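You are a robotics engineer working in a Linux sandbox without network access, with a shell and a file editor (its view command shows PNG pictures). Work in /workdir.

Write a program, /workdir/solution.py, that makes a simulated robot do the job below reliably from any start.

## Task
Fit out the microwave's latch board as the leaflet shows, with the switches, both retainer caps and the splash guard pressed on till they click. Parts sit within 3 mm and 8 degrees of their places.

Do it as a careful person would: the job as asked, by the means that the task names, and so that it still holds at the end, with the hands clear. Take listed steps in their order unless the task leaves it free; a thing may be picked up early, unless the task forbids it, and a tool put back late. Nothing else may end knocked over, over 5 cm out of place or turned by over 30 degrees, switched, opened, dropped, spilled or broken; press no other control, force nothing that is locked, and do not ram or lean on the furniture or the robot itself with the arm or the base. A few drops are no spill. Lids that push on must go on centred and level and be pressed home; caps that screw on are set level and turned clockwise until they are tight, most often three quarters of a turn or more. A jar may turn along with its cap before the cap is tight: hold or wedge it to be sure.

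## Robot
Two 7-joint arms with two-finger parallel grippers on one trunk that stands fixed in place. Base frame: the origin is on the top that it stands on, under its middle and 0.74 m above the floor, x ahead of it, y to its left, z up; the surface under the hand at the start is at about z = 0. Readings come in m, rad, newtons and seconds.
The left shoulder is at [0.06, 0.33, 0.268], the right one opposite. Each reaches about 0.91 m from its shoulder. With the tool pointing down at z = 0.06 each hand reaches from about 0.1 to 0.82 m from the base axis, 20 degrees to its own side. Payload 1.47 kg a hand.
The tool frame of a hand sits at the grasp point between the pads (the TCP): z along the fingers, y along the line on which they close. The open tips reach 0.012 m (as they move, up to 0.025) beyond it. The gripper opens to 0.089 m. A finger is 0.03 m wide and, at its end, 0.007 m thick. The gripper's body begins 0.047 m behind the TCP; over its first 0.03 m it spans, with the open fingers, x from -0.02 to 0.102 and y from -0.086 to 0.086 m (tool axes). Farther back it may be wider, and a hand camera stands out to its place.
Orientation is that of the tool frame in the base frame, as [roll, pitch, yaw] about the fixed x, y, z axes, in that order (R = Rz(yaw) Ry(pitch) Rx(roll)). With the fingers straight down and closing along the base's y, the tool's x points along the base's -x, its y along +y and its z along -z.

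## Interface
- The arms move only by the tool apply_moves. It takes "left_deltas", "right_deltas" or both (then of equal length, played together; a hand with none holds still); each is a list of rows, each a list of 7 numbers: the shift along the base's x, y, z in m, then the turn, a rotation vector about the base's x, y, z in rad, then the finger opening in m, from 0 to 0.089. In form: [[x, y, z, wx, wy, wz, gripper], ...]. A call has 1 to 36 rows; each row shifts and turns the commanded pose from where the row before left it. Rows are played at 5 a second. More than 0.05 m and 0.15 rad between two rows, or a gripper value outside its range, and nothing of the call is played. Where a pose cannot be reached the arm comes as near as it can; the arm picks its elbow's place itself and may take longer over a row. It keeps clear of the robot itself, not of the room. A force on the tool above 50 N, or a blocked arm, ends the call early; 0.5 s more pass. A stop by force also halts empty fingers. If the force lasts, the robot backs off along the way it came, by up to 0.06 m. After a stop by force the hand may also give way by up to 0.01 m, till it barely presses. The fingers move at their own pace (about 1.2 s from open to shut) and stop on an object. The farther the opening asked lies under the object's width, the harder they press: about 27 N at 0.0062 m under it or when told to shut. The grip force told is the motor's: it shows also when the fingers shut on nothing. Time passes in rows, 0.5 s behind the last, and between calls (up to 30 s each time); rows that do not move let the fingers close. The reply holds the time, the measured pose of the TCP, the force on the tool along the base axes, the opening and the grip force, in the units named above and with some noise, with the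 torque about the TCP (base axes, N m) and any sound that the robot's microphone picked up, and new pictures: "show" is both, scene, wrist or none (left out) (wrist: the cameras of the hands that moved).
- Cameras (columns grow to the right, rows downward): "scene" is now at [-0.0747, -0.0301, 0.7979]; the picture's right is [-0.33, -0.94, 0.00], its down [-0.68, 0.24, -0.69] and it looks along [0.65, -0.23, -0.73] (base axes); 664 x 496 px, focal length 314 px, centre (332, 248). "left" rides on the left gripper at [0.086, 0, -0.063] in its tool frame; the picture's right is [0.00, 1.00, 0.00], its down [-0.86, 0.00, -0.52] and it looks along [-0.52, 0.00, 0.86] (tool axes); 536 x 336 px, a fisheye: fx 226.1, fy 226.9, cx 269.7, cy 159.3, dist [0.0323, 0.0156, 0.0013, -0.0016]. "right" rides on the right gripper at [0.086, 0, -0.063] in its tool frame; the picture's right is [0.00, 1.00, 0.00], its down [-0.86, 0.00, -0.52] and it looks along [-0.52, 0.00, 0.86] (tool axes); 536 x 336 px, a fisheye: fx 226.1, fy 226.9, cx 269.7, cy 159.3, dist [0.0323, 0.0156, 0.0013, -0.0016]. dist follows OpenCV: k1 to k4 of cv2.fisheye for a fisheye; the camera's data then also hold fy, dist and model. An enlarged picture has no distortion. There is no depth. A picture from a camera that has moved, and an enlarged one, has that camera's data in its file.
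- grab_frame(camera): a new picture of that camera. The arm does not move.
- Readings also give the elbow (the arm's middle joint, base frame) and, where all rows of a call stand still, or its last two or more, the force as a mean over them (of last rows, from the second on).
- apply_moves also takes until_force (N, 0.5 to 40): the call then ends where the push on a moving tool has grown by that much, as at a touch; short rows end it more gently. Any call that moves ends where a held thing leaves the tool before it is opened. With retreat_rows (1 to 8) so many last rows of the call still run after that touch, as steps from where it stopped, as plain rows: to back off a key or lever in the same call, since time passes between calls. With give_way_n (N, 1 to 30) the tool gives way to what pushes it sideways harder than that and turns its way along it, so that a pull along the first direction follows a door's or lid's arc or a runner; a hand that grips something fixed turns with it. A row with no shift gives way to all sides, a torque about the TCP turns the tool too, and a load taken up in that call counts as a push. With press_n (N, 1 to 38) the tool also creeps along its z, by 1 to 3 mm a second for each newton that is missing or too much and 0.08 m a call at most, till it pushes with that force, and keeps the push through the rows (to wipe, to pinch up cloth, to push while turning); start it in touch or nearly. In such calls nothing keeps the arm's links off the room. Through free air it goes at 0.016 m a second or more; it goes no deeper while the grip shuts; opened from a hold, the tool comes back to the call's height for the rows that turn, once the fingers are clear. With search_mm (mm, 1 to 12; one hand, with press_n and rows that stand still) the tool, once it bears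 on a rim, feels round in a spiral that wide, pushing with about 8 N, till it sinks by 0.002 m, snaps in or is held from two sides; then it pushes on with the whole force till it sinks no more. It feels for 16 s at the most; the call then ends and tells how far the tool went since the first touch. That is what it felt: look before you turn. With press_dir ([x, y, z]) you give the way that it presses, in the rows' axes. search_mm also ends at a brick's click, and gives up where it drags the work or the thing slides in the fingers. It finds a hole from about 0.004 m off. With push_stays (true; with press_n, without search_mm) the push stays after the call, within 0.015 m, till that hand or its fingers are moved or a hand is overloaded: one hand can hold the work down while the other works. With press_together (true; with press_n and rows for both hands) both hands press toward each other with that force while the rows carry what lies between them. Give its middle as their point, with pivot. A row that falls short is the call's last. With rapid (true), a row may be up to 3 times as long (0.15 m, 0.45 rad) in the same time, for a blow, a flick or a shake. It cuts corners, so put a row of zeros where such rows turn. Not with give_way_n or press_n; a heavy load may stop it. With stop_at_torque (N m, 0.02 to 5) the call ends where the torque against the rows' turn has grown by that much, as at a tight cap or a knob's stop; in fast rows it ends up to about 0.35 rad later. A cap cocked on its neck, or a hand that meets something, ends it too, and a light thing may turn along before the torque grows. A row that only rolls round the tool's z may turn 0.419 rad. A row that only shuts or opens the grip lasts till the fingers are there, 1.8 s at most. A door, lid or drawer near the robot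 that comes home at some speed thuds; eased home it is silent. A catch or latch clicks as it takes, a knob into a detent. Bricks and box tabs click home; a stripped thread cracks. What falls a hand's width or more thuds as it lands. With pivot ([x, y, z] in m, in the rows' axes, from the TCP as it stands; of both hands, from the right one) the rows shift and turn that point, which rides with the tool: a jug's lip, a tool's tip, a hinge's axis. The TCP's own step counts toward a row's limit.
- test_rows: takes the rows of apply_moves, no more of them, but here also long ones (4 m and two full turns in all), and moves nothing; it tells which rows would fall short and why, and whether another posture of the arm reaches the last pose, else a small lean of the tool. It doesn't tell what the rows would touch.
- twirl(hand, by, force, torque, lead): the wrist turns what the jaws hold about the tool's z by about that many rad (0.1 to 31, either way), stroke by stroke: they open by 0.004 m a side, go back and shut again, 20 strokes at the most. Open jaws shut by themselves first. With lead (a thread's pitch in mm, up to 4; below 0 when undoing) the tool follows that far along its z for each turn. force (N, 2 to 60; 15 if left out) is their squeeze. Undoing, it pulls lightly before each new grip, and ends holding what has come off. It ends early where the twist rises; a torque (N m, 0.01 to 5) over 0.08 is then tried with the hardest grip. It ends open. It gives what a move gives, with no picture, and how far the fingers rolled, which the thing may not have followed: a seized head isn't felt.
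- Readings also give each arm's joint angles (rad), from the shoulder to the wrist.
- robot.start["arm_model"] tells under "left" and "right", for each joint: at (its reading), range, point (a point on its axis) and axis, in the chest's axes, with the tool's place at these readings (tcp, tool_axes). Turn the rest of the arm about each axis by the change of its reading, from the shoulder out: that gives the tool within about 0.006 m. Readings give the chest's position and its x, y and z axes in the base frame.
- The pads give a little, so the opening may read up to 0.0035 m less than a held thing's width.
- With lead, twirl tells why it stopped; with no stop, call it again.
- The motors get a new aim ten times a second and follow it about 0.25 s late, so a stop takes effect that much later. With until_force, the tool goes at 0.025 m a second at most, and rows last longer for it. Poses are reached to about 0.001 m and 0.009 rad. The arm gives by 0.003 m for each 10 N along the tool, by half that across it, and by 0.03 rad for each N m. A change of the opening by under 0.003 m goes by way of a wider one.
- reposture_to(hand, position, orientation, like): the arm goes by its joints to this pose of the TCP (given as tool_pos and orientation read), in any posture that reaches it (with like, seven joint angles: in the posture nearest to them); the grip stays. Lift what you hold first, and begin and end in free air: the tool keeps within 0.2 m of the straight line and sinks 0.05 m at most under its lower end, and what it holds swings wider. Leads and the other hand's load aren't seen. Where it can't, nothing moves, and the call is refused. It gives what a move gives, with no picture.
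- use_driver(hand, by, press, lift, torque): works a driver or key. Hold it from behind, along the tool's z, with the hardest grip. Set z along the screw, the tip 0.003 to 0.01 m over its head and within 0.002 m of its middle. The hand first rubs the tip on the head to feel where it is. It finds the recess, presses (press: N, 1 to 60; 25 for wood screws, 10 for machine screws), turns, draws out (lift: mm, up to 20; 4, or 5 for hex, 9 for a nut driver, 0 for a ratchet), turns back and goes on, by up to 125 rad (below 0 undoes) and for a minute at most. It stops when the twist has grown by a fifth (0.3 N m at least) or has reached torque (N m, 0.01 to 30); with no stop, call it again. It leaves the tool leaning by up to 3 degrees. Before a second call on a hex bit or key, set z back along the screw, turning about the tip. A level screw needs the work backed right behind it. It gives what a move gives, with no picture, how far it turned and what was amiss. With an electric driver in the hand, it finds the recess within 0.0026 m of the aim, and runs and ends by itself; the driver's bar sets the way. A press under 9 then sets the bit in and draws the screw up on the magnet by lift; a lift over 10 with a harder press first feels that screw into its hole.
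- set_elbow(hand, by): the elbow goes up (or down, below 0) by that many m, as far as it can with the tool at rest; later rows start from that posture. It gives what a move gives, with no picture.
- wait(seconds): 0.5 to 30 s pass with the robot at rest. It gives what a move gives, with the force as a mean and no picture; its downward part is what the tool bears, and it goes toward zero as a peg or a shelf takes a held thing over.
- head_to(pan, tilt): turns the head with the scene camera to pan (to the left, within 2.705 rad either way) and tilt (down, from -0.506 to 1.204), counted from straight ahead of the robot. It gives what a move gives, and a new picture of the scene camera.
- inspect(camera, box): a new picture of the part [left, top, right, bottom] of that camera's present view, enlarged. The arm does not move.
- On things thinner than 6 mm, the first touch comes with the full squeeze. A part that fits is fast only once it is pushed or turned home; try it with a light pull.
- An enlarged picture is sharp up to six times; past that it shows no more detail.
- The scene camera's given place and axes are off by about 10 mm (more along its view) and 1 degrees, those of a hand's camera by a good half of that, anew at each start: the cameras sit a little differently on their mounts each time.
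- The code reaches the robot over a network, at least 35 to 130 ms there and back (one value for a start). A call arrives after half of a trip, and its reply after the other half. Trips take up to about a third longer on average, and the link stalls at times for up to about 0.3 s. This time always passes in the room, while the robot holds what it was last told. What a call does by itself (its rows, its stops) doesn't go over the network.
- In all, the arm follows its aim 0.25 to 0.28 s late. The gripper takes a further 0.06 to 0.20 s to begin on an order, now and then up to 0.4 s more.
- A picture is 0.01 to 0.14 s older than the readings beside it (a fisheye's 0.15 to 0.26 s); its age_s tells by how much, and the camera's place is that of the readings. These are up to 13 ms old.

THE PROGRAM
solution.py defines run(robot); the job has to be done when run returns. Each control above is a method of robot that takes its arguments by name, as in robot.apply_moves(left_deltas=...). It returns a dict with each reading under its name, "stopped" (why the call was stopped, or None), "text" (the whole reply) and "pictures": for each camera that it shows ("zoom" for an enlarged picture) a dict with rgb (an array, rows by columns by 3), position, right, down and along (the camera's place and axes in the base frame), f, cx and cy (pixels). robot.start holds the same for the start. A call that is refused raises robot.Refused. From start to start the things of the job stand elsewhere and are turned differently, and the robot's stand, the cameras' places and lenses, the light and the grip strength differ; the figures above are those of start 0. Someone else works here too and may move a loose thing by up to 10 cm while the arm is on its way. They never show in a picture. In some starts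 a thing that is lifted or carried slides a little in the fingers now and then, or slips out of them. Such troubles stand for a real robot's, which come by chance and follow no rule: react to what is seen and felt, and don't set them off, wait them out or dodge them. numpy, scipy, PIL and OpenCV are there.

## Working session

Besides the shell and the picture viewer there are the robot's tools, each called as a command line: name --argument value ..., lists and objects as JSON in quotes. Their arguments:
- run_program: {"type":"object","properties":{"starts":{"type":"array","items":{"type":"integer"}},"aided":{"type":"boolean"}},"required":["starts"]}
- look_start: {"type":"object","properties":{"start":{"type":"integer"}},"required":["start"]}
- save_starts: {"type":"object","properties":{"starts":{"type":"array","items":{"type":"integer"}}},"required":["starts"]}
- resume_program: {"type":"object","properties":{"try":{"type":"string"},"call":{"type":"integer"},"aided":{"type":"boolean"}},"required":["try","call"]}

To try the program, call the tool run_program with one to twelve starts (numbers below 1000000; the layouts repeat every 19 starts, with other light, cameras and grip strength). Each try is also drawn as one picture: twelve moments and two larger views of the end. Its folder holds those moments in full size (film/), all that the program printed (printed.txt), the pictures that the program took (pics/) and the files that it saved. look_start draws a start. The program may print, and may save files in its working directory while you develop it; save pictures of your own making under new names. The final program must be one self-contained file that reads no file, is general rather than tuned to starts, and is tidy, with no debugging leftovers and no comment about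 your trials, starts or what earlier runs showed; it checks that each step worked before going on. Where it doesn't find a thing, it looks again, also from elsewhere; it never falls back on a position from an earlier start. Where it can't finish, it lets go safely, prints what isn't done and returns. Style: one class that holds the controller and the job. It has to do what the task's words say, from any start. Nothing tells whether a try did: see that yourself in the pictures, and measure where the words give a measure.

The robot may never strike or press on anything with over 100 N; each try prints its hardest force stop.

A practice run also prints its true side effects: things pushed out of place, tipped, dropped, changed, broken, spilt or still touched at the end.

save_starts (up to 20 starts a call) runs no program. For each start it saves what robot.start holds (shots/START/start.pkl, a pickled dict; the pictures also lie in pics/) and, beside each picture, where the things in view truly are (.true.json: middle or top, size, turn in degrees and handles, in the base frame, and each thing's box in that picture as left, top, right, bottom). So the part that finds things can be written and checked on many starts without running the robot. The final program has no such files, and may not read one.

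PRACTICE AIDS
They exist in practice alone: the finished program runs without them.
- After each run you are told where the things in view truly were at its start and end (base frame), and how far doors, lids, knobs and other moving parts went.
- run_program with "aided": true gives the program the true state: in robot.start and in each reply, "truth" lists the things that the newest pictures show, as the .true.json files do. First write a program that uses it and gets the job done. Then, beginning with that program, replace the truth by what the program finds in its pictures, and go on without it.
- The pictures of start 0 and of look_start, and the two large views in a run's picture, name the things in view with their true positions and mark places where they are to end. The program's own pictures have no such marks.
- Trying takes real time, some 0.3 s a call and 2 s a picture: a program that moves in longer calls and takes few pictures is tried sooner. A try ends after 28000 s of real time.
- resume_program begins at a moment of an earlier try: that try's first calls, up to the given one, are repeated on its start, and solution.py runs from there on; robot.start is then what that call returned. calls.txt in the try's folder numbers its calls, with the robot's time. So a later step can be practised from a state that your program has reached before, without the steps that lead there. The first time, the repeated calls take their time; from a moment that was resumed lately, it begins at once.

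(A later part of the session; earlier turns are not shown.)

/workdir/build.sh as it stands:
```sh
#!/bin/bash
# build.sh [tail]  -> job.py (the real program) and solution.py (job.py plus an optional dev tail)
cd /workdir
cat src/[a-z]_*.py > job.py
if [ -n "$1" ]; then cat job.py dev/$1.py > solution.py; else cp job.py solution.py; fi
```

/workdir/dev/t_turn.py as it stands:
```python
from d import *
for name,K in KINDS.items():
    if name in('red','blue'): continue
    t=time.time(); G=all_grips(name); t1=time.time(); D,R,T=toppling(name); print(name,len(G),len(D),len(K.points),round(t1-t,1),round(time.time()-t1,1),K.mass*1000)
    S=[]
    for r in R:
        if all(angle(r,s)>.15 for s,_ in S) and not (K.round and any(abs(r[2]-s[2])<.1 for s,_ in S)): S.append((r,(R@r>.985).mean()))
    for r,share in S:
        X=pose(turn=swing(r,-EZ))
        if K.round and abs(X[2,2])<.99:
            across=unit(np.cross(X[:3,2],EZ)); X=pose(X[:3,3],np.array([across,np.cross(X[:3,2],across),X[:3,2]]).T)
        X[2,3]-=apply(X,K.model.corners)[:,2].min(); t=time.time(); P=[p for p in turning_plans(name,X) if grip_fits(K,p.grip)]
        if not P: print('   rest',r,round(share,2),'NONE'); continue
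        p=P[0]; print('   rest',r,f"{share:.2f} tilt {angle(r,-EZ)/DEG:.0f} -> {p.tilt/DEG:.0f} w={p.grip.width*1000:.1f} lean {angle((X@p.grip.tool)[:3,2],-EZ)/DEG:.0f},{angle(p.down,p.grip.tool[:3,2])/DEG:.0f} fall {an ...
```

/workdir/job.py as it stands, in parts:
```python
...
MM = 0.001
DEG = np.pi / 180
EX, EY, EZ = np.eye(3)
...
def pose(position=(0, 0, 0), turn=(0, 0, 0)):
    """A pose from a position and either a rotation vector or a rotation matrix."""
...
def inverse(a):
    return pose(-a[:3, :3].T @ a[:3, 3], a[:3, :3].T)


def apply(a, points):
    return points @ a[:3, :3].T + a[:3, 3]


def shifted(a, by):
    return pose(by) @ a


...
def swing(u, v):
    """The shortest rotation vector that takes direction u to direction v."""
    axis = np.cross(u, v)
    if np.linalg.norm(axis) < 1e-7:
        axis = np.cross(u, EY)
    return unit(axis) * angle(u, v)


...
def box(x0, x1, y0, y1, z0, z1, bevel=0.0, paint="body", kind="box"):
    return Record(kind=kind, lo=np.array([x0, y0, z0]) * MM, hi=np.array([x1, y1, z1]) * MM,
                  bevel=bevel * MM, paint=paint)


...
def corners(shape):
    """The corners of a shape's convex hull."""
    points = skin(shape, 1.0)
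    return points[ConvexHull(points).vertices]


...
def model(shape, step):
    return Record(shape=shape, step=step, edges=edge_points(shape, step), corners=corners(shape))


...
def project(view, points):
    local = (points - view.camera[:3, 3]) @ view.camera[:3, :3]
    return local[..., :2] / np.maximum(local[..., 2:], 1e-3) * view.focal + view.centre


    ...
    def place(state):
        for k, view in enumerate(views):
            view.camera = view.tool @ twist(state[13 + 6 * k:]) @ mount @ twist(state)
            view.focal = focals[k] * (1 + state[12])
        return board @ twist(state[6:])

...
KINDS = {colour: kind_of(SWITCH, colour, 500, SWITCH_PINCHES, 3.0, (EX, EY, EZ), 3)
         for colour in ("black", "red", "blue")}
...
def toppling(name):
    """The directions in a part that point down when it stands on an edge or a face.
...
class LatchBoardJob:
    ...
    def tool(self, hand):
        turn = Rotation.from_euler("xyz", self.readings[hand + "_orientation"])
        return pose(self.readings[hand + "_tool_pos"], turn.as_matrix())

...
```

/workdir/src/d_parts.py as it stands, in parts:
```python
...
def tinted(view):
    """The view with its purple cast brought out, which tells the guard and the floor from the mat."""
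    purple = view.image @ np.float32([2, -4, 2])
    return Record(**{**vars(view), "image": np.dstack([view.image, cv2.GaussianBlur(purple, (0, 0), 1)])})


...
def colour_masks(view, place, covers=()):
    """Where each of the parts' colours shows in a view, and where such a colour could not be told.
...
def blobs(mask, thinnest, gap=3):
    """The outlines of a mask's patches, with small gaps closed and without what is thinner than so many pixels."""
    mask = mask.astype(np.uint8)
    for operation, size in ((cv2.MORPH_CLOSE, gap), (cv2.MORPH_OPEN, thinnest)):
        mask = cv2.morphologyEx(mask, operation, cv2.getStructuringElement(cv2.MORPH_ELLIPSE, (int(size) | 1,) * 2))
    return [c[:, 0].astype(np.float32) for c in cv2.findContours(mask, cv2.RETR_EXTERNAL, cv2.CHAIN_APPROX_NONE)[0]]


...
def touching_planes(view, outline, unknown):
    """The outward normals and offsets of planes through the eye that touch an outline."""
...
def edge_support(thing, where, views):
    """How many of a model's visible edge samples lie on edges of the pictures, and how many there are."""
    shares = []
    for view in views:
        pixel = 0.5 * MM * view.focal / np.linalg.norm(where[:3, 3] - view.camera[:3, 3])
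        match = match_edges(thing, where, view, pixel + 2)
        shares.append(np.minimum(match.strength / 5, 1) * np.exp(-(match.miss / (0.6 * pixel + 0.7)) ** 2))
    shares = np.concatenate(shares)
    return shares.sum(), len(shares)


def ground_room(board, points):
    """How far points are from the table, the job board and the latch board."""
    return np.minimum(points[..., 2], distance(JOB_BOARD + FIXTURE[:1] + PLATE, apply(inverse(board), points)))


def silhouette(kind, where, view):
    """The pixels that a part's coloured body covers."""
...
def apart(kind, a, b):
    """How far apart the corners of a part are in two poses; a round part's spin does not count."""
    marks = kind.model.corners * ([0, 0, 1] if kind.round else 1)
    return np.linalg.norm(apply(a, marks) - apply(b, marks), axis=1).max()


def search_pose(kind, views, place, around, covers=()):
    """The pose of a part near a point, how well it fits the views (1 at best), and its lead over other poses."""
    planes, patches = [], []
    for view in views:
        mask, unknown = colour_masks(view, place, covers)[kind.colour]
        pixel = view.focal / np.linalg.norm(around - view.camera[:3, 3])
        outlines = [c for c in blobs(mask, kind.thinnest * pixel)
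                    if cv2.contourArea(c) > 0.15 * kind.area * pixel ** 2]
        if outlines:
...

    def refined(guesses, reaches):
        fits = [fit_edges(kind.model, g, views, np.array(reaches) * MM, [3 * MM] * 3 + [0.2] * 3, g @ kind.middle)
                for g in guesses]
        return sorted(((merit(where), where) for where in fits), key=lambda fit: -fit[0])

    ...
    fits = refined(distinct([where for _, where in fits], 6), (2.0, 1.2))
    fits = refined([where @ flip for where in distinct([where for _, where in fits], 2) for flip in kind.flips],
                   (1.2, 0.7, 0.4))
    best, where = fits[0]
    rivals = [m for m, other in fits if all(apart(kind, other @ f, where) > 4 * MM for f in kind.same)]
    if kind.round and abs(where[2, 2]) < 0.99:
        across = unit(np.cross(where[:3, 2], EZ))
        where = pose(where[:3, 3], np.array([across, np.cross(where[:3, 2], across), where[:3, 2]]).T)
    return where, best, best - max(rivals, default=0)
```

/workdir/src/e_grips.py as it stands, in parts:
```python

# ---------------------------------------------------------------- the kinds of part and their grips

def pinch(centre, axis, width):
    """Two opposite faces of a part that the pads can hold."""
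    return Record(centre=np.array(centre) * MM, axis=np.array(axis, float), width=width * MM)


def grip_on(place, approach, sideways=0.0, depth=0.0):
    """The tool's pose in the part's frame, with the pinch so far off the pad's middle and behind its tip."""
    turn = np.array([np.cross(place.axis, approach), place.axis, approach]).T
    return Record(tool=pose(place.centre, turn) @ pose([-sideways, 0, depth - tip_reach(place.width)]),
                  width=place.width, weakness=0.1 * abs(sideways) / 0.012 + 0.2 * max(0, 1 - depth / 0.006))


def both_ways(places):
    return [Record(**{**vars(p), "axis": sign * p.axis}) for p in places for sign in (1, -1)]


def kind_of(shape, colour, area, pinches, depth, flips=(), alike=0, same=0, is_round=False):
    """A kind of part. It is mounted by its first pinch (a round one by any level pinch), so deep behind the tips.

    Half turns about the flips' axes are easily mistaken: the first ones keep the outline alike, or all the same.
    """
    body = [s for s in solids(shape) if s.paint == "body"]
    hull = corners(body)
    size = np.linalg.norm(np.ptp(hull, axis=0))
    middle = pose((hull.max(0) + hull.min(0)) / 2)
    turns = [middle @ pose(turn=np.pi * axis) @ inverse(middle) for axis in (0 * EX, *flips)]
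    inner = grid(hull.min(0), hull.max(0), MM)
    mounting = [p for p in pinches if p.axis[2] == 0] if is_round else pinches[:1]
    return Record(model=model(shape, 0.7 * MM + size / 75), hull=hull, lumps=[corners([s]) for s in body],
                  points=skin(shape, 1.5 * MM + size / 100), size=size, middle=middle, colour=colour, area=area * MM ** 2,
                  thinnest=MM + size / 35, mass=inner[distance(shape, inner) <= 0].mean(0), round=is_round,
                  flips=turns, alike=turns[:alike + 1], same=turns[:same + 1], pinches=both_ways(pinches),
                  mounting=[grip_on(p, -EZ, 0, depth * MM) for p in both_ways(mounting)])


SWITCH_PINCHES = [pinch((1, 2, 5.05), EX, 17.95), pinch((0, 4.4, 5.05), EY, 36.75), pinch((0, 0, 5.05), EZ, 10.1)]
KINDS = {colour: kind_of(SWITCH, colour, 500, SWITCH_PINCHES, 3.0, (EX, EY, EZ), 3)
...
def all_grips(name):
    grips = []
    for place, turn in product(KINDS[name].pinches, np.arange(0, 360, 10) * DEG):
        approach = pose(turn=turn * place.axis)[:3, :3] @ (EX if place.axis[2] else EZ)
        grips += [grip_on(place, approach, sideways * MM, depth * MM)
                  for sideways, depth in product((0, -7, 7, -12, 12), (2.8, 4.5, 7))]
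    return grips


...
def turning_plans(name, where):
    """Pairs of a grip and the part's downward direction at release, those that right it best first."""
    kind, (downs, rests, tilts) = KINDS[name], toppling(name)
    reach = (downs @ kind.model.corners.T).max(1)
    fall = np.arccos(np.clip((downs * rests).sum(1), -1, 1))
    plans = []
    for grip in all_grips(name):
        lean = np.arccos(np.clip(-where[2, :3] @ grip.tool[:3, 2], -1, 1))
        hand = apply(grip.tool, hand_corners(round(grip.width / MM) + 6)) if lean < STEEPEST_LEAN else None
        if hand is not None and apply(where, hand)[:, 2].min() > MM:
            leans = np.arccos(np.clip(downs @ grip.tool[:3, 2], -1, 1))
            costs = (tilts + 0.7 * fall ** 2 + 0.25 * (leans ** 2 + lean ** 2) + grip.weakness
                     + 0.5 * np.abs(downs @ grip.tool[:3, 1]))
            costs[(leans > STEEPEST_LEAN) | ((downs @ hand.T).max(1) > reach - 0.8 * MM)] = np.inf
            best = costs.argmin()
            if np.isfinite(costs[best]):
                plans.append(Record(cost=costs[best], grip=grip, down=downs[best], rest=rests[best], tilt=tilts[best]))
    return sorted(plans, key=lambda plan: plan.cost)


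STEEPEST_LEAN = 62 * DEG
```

View /tmp/a.png

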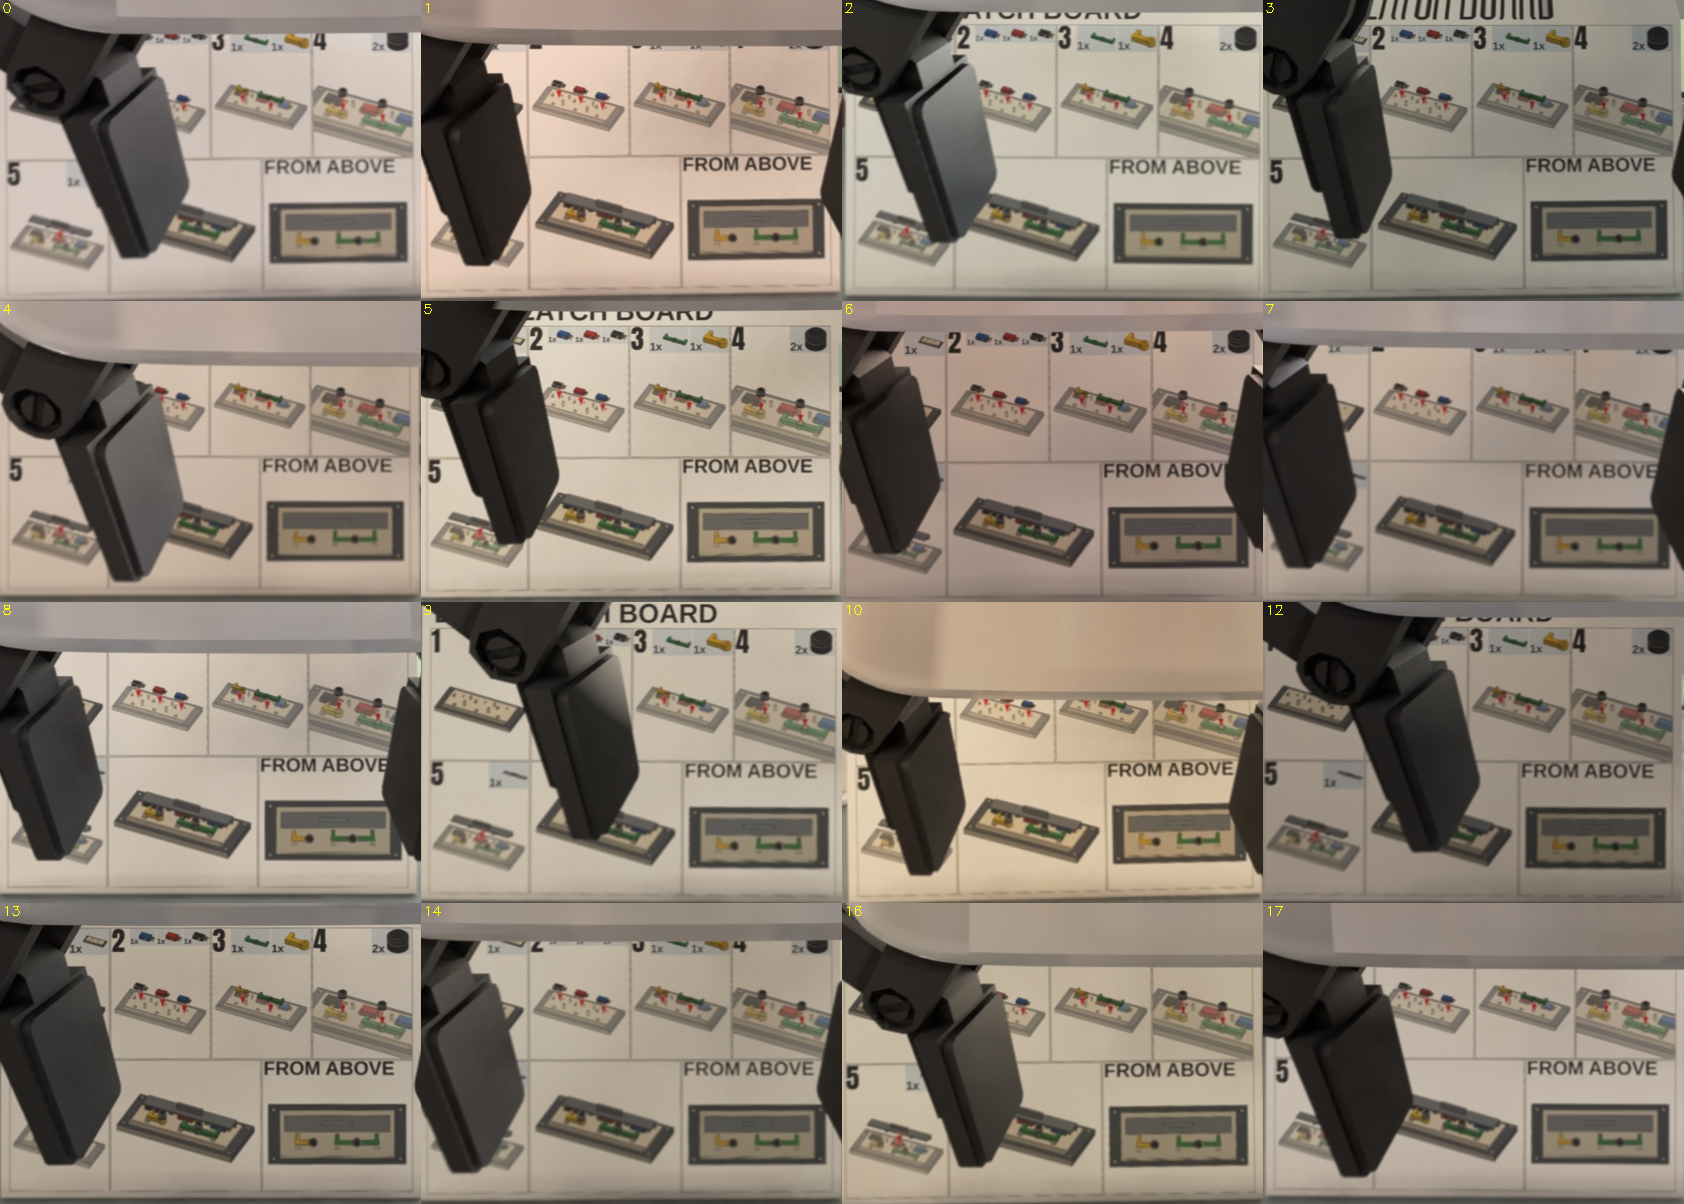

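```bash
cd /workdir && python - <<'E'
import re
p='src/d_parts.py'; s=open(p).read()
old=s[s.index('def search_pose'):s.index('    def refined(guesses, reaches):')]
new='''def patches_of(kind, views, place, around, covers=()):
    """In each view, the patch of a part's colour that is nearest to a point."""
    patches = []
    for view in views:
        mask, unknown = colour_masks(view, place, covers)[kind.colour]
        pixel = view.focal / np.linalg.norm(around - view.camera[:3, 3])
        outlines = [c for c in blobs(mask, kind.thinnest * pixel)
                    if cv2.contourArea(c) > 0.15 * kind.area * pixel ** 2]
        if outlines:
            outline = min(outlines, key=lambda c: np.linalg.norm(c.mean(0) - project(view, around)))
            inside = cv2.fillPoly(np.zeros(mask.shape, np.uint8), [outline.astype(np.int32)], 1) > 0
            patches.append(Record(view=view, outline=outline, inside=inside, unknown=unknown))
    return patches


def patch_overlap(kind, where, patches):
    """How well a part's silhouettes cover the patches (1 at best)."""
    pairs = [(silhouette(kind, where, p.view) & ~p.unknown, p.inside) for p in patches]
    return sum(np.count_nonzero(a & b) / np.count_nonzero(a | b) for a, b in pairs) / max(len(pairs), 1)


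def sharpened(kind, views):
    return [tinted(v) for v in views] if kind.colour == "grey" else views


def set_on_ground(kind, where, board):
    """A pose that is nearly level, or nearly on the ground, is taken to be so."""
    level = pose(turn=swing(where[:3, 2], EZ * np.sign(where[2, 2]))) @ pose(turn=where[:3, :3])
    level = pose(apply(where, kind.middle[:3, 3])) @ level @ inverse(kind.middle)
    for guess in (level, where):
        room = ground_room(board, apply(guess, kind.model.corners)).min()
        if apart(kind, guess, where) + kind.round * abs(where[2, 2] - guess[2, 2]) * 0.1 < 2 * MM and abs(room) < 1.5 * MM:
            return shifted(guess, -room * EZ)
    return where


def search_pose(kind, views, place, around, covers=()):
    """The pose of a part near a point, how well it fits the views (1 at best), and its lead over other poses."""
    patches = patches_of(kind, views, place, around, covers)
    planes = [touching_planes(p.view, p.outline, p.unknown) for p in patches]
    if len(planes) < 2 or sum(map(len, planes)) < 16:
        return None, 0, 0
    views = sharpened(kind, views)

    def overlap(where):
        return patch_overlap(kind, where, patches)

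    def merit(where):
        sunk = -ground_room(place.board, apply(where, kind.model.corners)).min()
        return (2 * edge_support(kind.model, where, views) + overlap(where)) / 3 - 20 * max(0, sunk - 2 * MM)

'''
s=s.replace(old,new)
s=s.replace('''    """How many of a model's visible edge samples lie on edges of the pictures, and how many there are."""''','''    """The share of a model's visible edge samples that lie on edges of the pictures."""''')
s=s.replace("    return shares.sum(), len(shares)\n","    return shares.sum() / (len(shares) + 30)\n")
s=s.replace("    return where, best, best - max(rivals, default=0)","    return set_on_ground(kind, where, place.board), best, best - max(rivals, default=0)")
s=s.replace('''    level = pose(turn=swing(where[:3, 2], EZ * np.sign(where[2, 2]))) @ pose(turn=where[:3, :3])
    level = pose(apply(where, kind.middle[:3, 3])) @ level @ inverse(kind.middle)
    for guess in (level, where):
        room = ground_room(board, apply(guess, kind.model.corners)).min()
        if apart(kind, guess, where) + kind.round * abs(where[2, 2] - guess[2, 2]) * 0.1 < 2 * MM and abs(room) < 1.5 * MM:
            return shifted(guess, -room * EZ)
''','''    centre = pose(apply(where, kind.middle[:3, 3]))
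    level = centre @ pose(turn=swing(where[:3, 2], EZ * np.sign(where[2, 2]))) @ inverse(centre) @ where
    for guess in (level, where):
        room = ground_room(board, apply(guess, kind.model.corners)).min()
        change = apply(guess, kind.hull) - apply(where, kind.hull)
        if max(np.abs(change).max(), abs(room)) < 1.6 * MM:
            return shifted(guess, -room * EZ)
''')
open(p,'w').write(s)

p='src/e_grips.py'; s=open(p).read()
s=s.replace("\n\nSTEEPEST_LEAN = 62 * DEG\n","")
s=s.replace("their grips\n\n","their grips\n\nSTEEPEST_LEAN = 62 * DEG\n\n\n",1)
s=s.replace("SWITCH_PINCHES = [pinch((1, 2, 5.05), EX, 17.95), pinch((0, 4.4, 5.05), EY, 36.75), pinch((0, 0, 5.05), EZ, 10.1)]",
"SWITCH_PINCHES = [pinch((1, 2, 5.05), EX, 17.95), pinch((1, 7, 5.05), EX, 17.95), pinch((0, 4.4, 5.05), EY, 36.75),\n                  pinch((0, 0, 5.05), EZ, 10.1), pinch((0, 8, 5.05), EZ, 10.1)]")
s=s.replace("product((0, -7, 7, -12, 12), (2.8, 4.5, 7))","product((0, -7, 7, -12.5, 12.5), (2.5, 4.5, 7))")
s=s.replace("    plans = []\n    for grip in all_grips","    stays = (rests @ where[2, :3] < -np.cos(15 * DEG)) & (tilts > 20 * DEG)\n    plans = []\n    for grip in all_grips")
s=s.replace("+ 0.5 * np.abs(downs @ grip.tool[:3, 1]))","+ 0.5 * np.abs(downs @ grip.tool[:3, 1]) + stays)")
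s=s.replace("mounting=[grip_on(p, -EZ, 0, depth * MM) for p in both_ways(mounting)])","mounting=[grip_on(p, -EZ, 0, depth * MM) for p in both_ways(mounting)],\n                  bounds=[box(*np.ravel([inner.min(0) / MM - 2.5, inner.max(0) / MM + 2.5], \"F\"))])")
open(p,'w').write(s)
E
./build.sh && cd dev && python t_turn.py
```

```text
black 5400 372 730 0.7 0.2 [-0.    0.    5.05]
   rest [-0. -0. -1.] 0.28 tilt 0 -> 0 w=17.9 lean 0,0 fall 0 side 0.00 weak 0.12 n=102 t=0.4
   rest [-0. -1. -0.] 0.06 tilt 90 -> 0 w=17.9 lean 40,23 fall 27 side 0.00 weak 0.00 n=1076 t=2.1
   rest [-1. -0.  0.] 0.18 tilt 90 -> 0 w=36.8 lean 60,0 fall 30 side 0.00 weak 0.10 n=264 t=0.7
   rest [0. 0. 1.] 0.28 tilt 180 -> 90 w=17.9 lean 40,40 fall 10 side 0.00 weak 0.22 n=102 t=0.4
   rest [ 0.99 -0.13  0.  ] 0.19 tilt 90 -> 0 w=36.8 lean 60,4 fall 26 side 0.00 weak 0.15 n=385 t=0.8
   rest [-0.  1. -0.] 0.01 tilt 90 -> 0 w=17.9 lean 40,19 fall 31 side 0.00 weak 0.00 n=1098 t=1.8
yellow 5400 577 672 0.7 0.4 [ -1.54 -11.7    4.27]
   rest [-0. -0. -1.] 0.35 tilt 0 -> 0 w=14.1 lean 0,0 fall 0 side 0.00 weak 0.12 n=50 t=0.3
   rest [ 0.   -0.04  1.  ] 0.34 tilt 178 -> 90 w=14.1 lean 48,40 fall 0 side 0.00 weak 0.22 n=36 t=0.2
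   rest [ 0.99 -0.1   0.  ] 0.14 tilt 90 -> 0 w=8.5 lean 4,61 fall 43 side 0.73 weak 0.17 n=80 t=0.2
   rest [ 0. -1.  0.] 0.03 tilt 90 -> 0 w=14.1 lean 30,33 fall 27 side 0.00 weak 0.00 n=680 t=1.4
   rest [-0.95  0.31 -0.  ] 0.14 tilt 90 -> 0 w=8.5 lean 22,53 fall 39 side 0.78 weak 0.00 n=261 t=0.6
green 5400 359 880 0.7 0.2 [-1.91  0.    4.1 ]
   rest [-0. -0. -1.] 0.32 tilt 0 -> 0 w=14.1 lean 0,0 fall 0 side 0.00 weak 0.12 n=64 t=0.3
   rest [-0.01 -0.03  1.  ] 0.33 tilt 178 -> 0 w=18.8 lean 58,57 fall 63 side 0.00 weak 0.15 n=112 t=0.4
   rest [ 1.   -0.08  0.  ] 0.18 tilt 90 -> 0 w=9.5 lean 45,59 fall 43 side 0.73 weak 0.15 n=72 t=0.3
   rest [-1.  0.  0.] 0.13 tilt 90 -> 0 w=74.0 lean 40,22 fall 28 side 0.00 weak 0.05 n=478 t=1.1
   rest [ 0. -1.  0.] 0.02 tilt 90 -> 0 w=18.8 lean 40,37 fall 13 side 0.00 weak 0.00 n=843 t=1.9
   rest [-0.  1.  0.] 0.02 tilt 90 -> 0 w=18.8 lean 40,37 fall 13 side 0.00 weak 0.00 n=843 t=2.0
cap 10800 809 253 1.4 0.8 [-0.    0.    5.11]
   rest [-0. -0. -1.] 0.24 tilt 0 -> 0 w=14.8 lean 0,0 fall 0 side 0.00 weak 0.12 n=308 t=1.1
   rest [ 0.98 -0.2   0.  ] 0.03 tilt 90 -> 0 w=14.8 lean 0,60 fall 30 side 0.10 weak 0.15 n=172 t=0.6
   rest [ 0. -0.  1.] 0.27 tilt 180 -> 90 w=14.8 lean 60,4 fall 26 side 0.02 weak 0.15 n=468 t=0.9
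guard 5400 372 2070 0.7 0.2 [-1.26  0.   13.71]
   rest [-0. -0. -1.] 0.14 tilt 0 -> 0 w=27.2 lean 0,0 fall 0 side 0.00 weak 0.00 n=293 t=3.1
   rest [ 0.82  0.   -0.58] 0.15 tilt 55 -> 0 w=50.0 lean 25,27 fall 3 side 0.01 weak 0.22 n=49 t=1.9
   rest [-1.  0.  0.] 0.13 tilt 90 -> 0 w=50.0 lean 10,59 fall 21 side 0.00 weak 0.10 n=58 t=1.8
   rest [-0.77 -0.    0.64] 0.11 tilt 130 -> 0 w=2.7 lean 40,57 fall 33 side 0.84 weak 0.11 n=38 t=1.0
   rest [-0.  0.  1.] 0.19 tilt 180 -> 0 w=1.6 lean 60,60 fall 60 side 0.00 weak 0.10 n=282 t=2.3
   rest [1. 0. 0.] 0.10 tilt 90 -> 16 w=50.0 lean 20,57 fall 13 side 0.04 weak 0.22 n=14 t=1.0
   rest [ 0.74 -0.    0.67] 0.09 tilt 132 -> 130 w=1.6 lean 48,23 fall 27 side 0.39 weak 0.05 n=64 t=1.3
   rest [ 0.28  0.   -0.96] 0.09 tilt 16 -> 0 w=27.2 lean 16,0 fall 0 side 0.00 weak 0.00 n=177 t=3.0
```

```bash
cd /workdir/dev && cat > /tmp/t.py <<'E'
import sys; sys.path.insert(0,'/workdir/dev')
from d import *
K=KINDS['guard']; D,R,T=toppling('guard'); P=K.model.corners-K.mass
m=(np.abs(D[:,1])<.08)&(D[:,2]<-.3)&(D[:,0]>-.3)
for i in np.where(m)[0][np.argsort(D[m,0])]: print(D[i],round((P@D[i]).max()*1000,2),R[i],round(T[i]/DEG))
print(K.model.corners[K.model.corners[:,2]<.002]*1000)
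E
python /tmp/t.py
```

```text
[-0.3   0.   -0.95] 16.49 [-0. -0. -1.] 0
[-0.24  0.   -0.97] 16.02 [-0. -0. -1.] 0
[-0.19  0.   -0.98] 15.53 [-0. -0. -1.] 0
[-0.1  0.  -1. ] 14.54 [-0. -0. -1.] 0
[-0. -0. -1.] 13.51 [-0. -0. -1.] 0
[ 0.05 -0.01 -1.  ] 14.22 [-0. -0. -1.] 0
[ 0.11 -0.02 -0.99] 14.9 [-0. -0. -1.] 16
[ 0.11  0.04 -0.99] 15.57 [-0. -0. -1.] 16
[ 0.17 -0.03 -0.99] 15.55 [-0. -0. -1.] 16
[ 0.17  0.03 -0.99] 15.55 [-0. -0. -1.] 16
[ 0.22 -0.04 -0.97] 16.15 [-0. -0. -1.] 16
[ 0.22  0.04 -0.97] 16.15 [-0. -0. -1.] 16
[ 0.28 -0.06 -0.96] 16.7 [ 0.28  0.   -0.96] 55
[ 0.28  0.06 -0.96] 16.7 [ 0.28  0.   -0.96] 55
[ 0.28  0.   -0.96] 14.73 [ 0.28  0.   -0.96] 55
[ 0.33 -0.07 -0.94] 17.19 [ 0.28  0.   -0.96] 55
[ 0.33  0.07 -0.94] 17.19 [ 0.28  0.   -0.96] 55
[ 0.34  0.   -0.94] 14.84 [ 0.28  0.   -0.96] 55
[ 0.39 -0.08 -0.92] 17.62 [ 0.28  0.   -0.96] 55
[ 0.39  0.08 -0.92] 17.62 [ 0.28  0.   -0.96] 55
[ 0.4   0.   -0.92] 14.89 [ 0.28  0.   -0.96] 55
[ 0.46  0.   -0.89] 14.88 [ 0.82  0.   -0.58] 55
[ 0.51  0.   -0.86] 14.81 [ 0.82  0.   -0.58] 55
[ 0.57  0.   -0.82] 14.67 [ 0.82  0.   -0.58] 55
[ 0.62  0.   -0.79] 14.49 [ 0.82  0.   -0.58] 55
[ 0.63 -0.08 -0.78] 17.19 [ 0.82  0.   -0.58] 55
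[ 0.63  0.08 -0.78] 17.19 [ 0.82  0.   -0.58] 55
[ 0.67  0.   -0.75] 14.25 [ 0.82  0.   -0.58] 55
[ 0.67 -0.06 -0.74] 16.43 [ 0.82  0.   -0.58] 55
[ 0.67  0.06 -0.74] 16.43 [ 0.82  0.   -0.58] 55
[ 0.71 -0.05 -0.7 ] 15.62 [ 0.82  0.   -0.58] 55
[ 0.71  0.05 -0.7 ] 15.62 [ 0.82  0.   -0.58] 55
[ 0.75 -0.03 -0.66] 14.76 [ 0.82  0.   -0.58] 55
[ 0.75  0.03 -0.66] 14.76 [ 0.82  0.   -0.58] 55
[ 0.78 -0.02 -0.62] 13.86 [ 0.82  0.   -0.58] 55
[ 0.82  0.   -0.58] 12.93 [ 0.82  0.   -0.58] 55
[ 0.84  0.   -0.53] 13.31 [ 0.82  0.   -0.58] 55
[ 0.87  0.   -0.49] 13.66 [ 0.82  0.   -0.58] 55
[ 0.9   0.   -0.44] 13.98 [ 0.82  0.   -0.58] 55
[ 0.92  0.   -0.39] 14.26 [ 0.82  0.   -0.58] 55
[ 0.94  0.   -0.33] 14.49 [ 0.82  0.   -0.58] 55
[[-13.6  -87.8    0.3 ]
 [-13.6   87.8    0.3 ]
 [-12.   -87.8    0.3 ]
 [-12.    87.8    0.3 ]
 [  5.   -36.     0.2 ]
 [ -6.1  -36.     0.2 ]
 [ -5.68 -38.12   0.2 ]
 [ -4.47 -39.92   0.2 ]
 [ -2.67 -41.13   0.2 ]
 [ -0.55 -41.55   0.2 ]
 [  1.57 -41.13   0.2 ]
 [  3.37 -39.92   0.2 ]
 [  4.58 -38.12   0.2 ]
 [  5.    36.     0.2 ]
 [  4.58  38.12   0.2 ]
 [  3.37  39.92   0.2 ]
 [  1.57  41.13   0.2 ]
 [ -0.55  41.55   0.2 ]
 [ -2.67  41.13   0.2 ]
 [ -4.47  39.92   0.2 ]
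 [ -5.68  38.12   0.2 ]
 [ -6.1   36.     0.2 ]]
```

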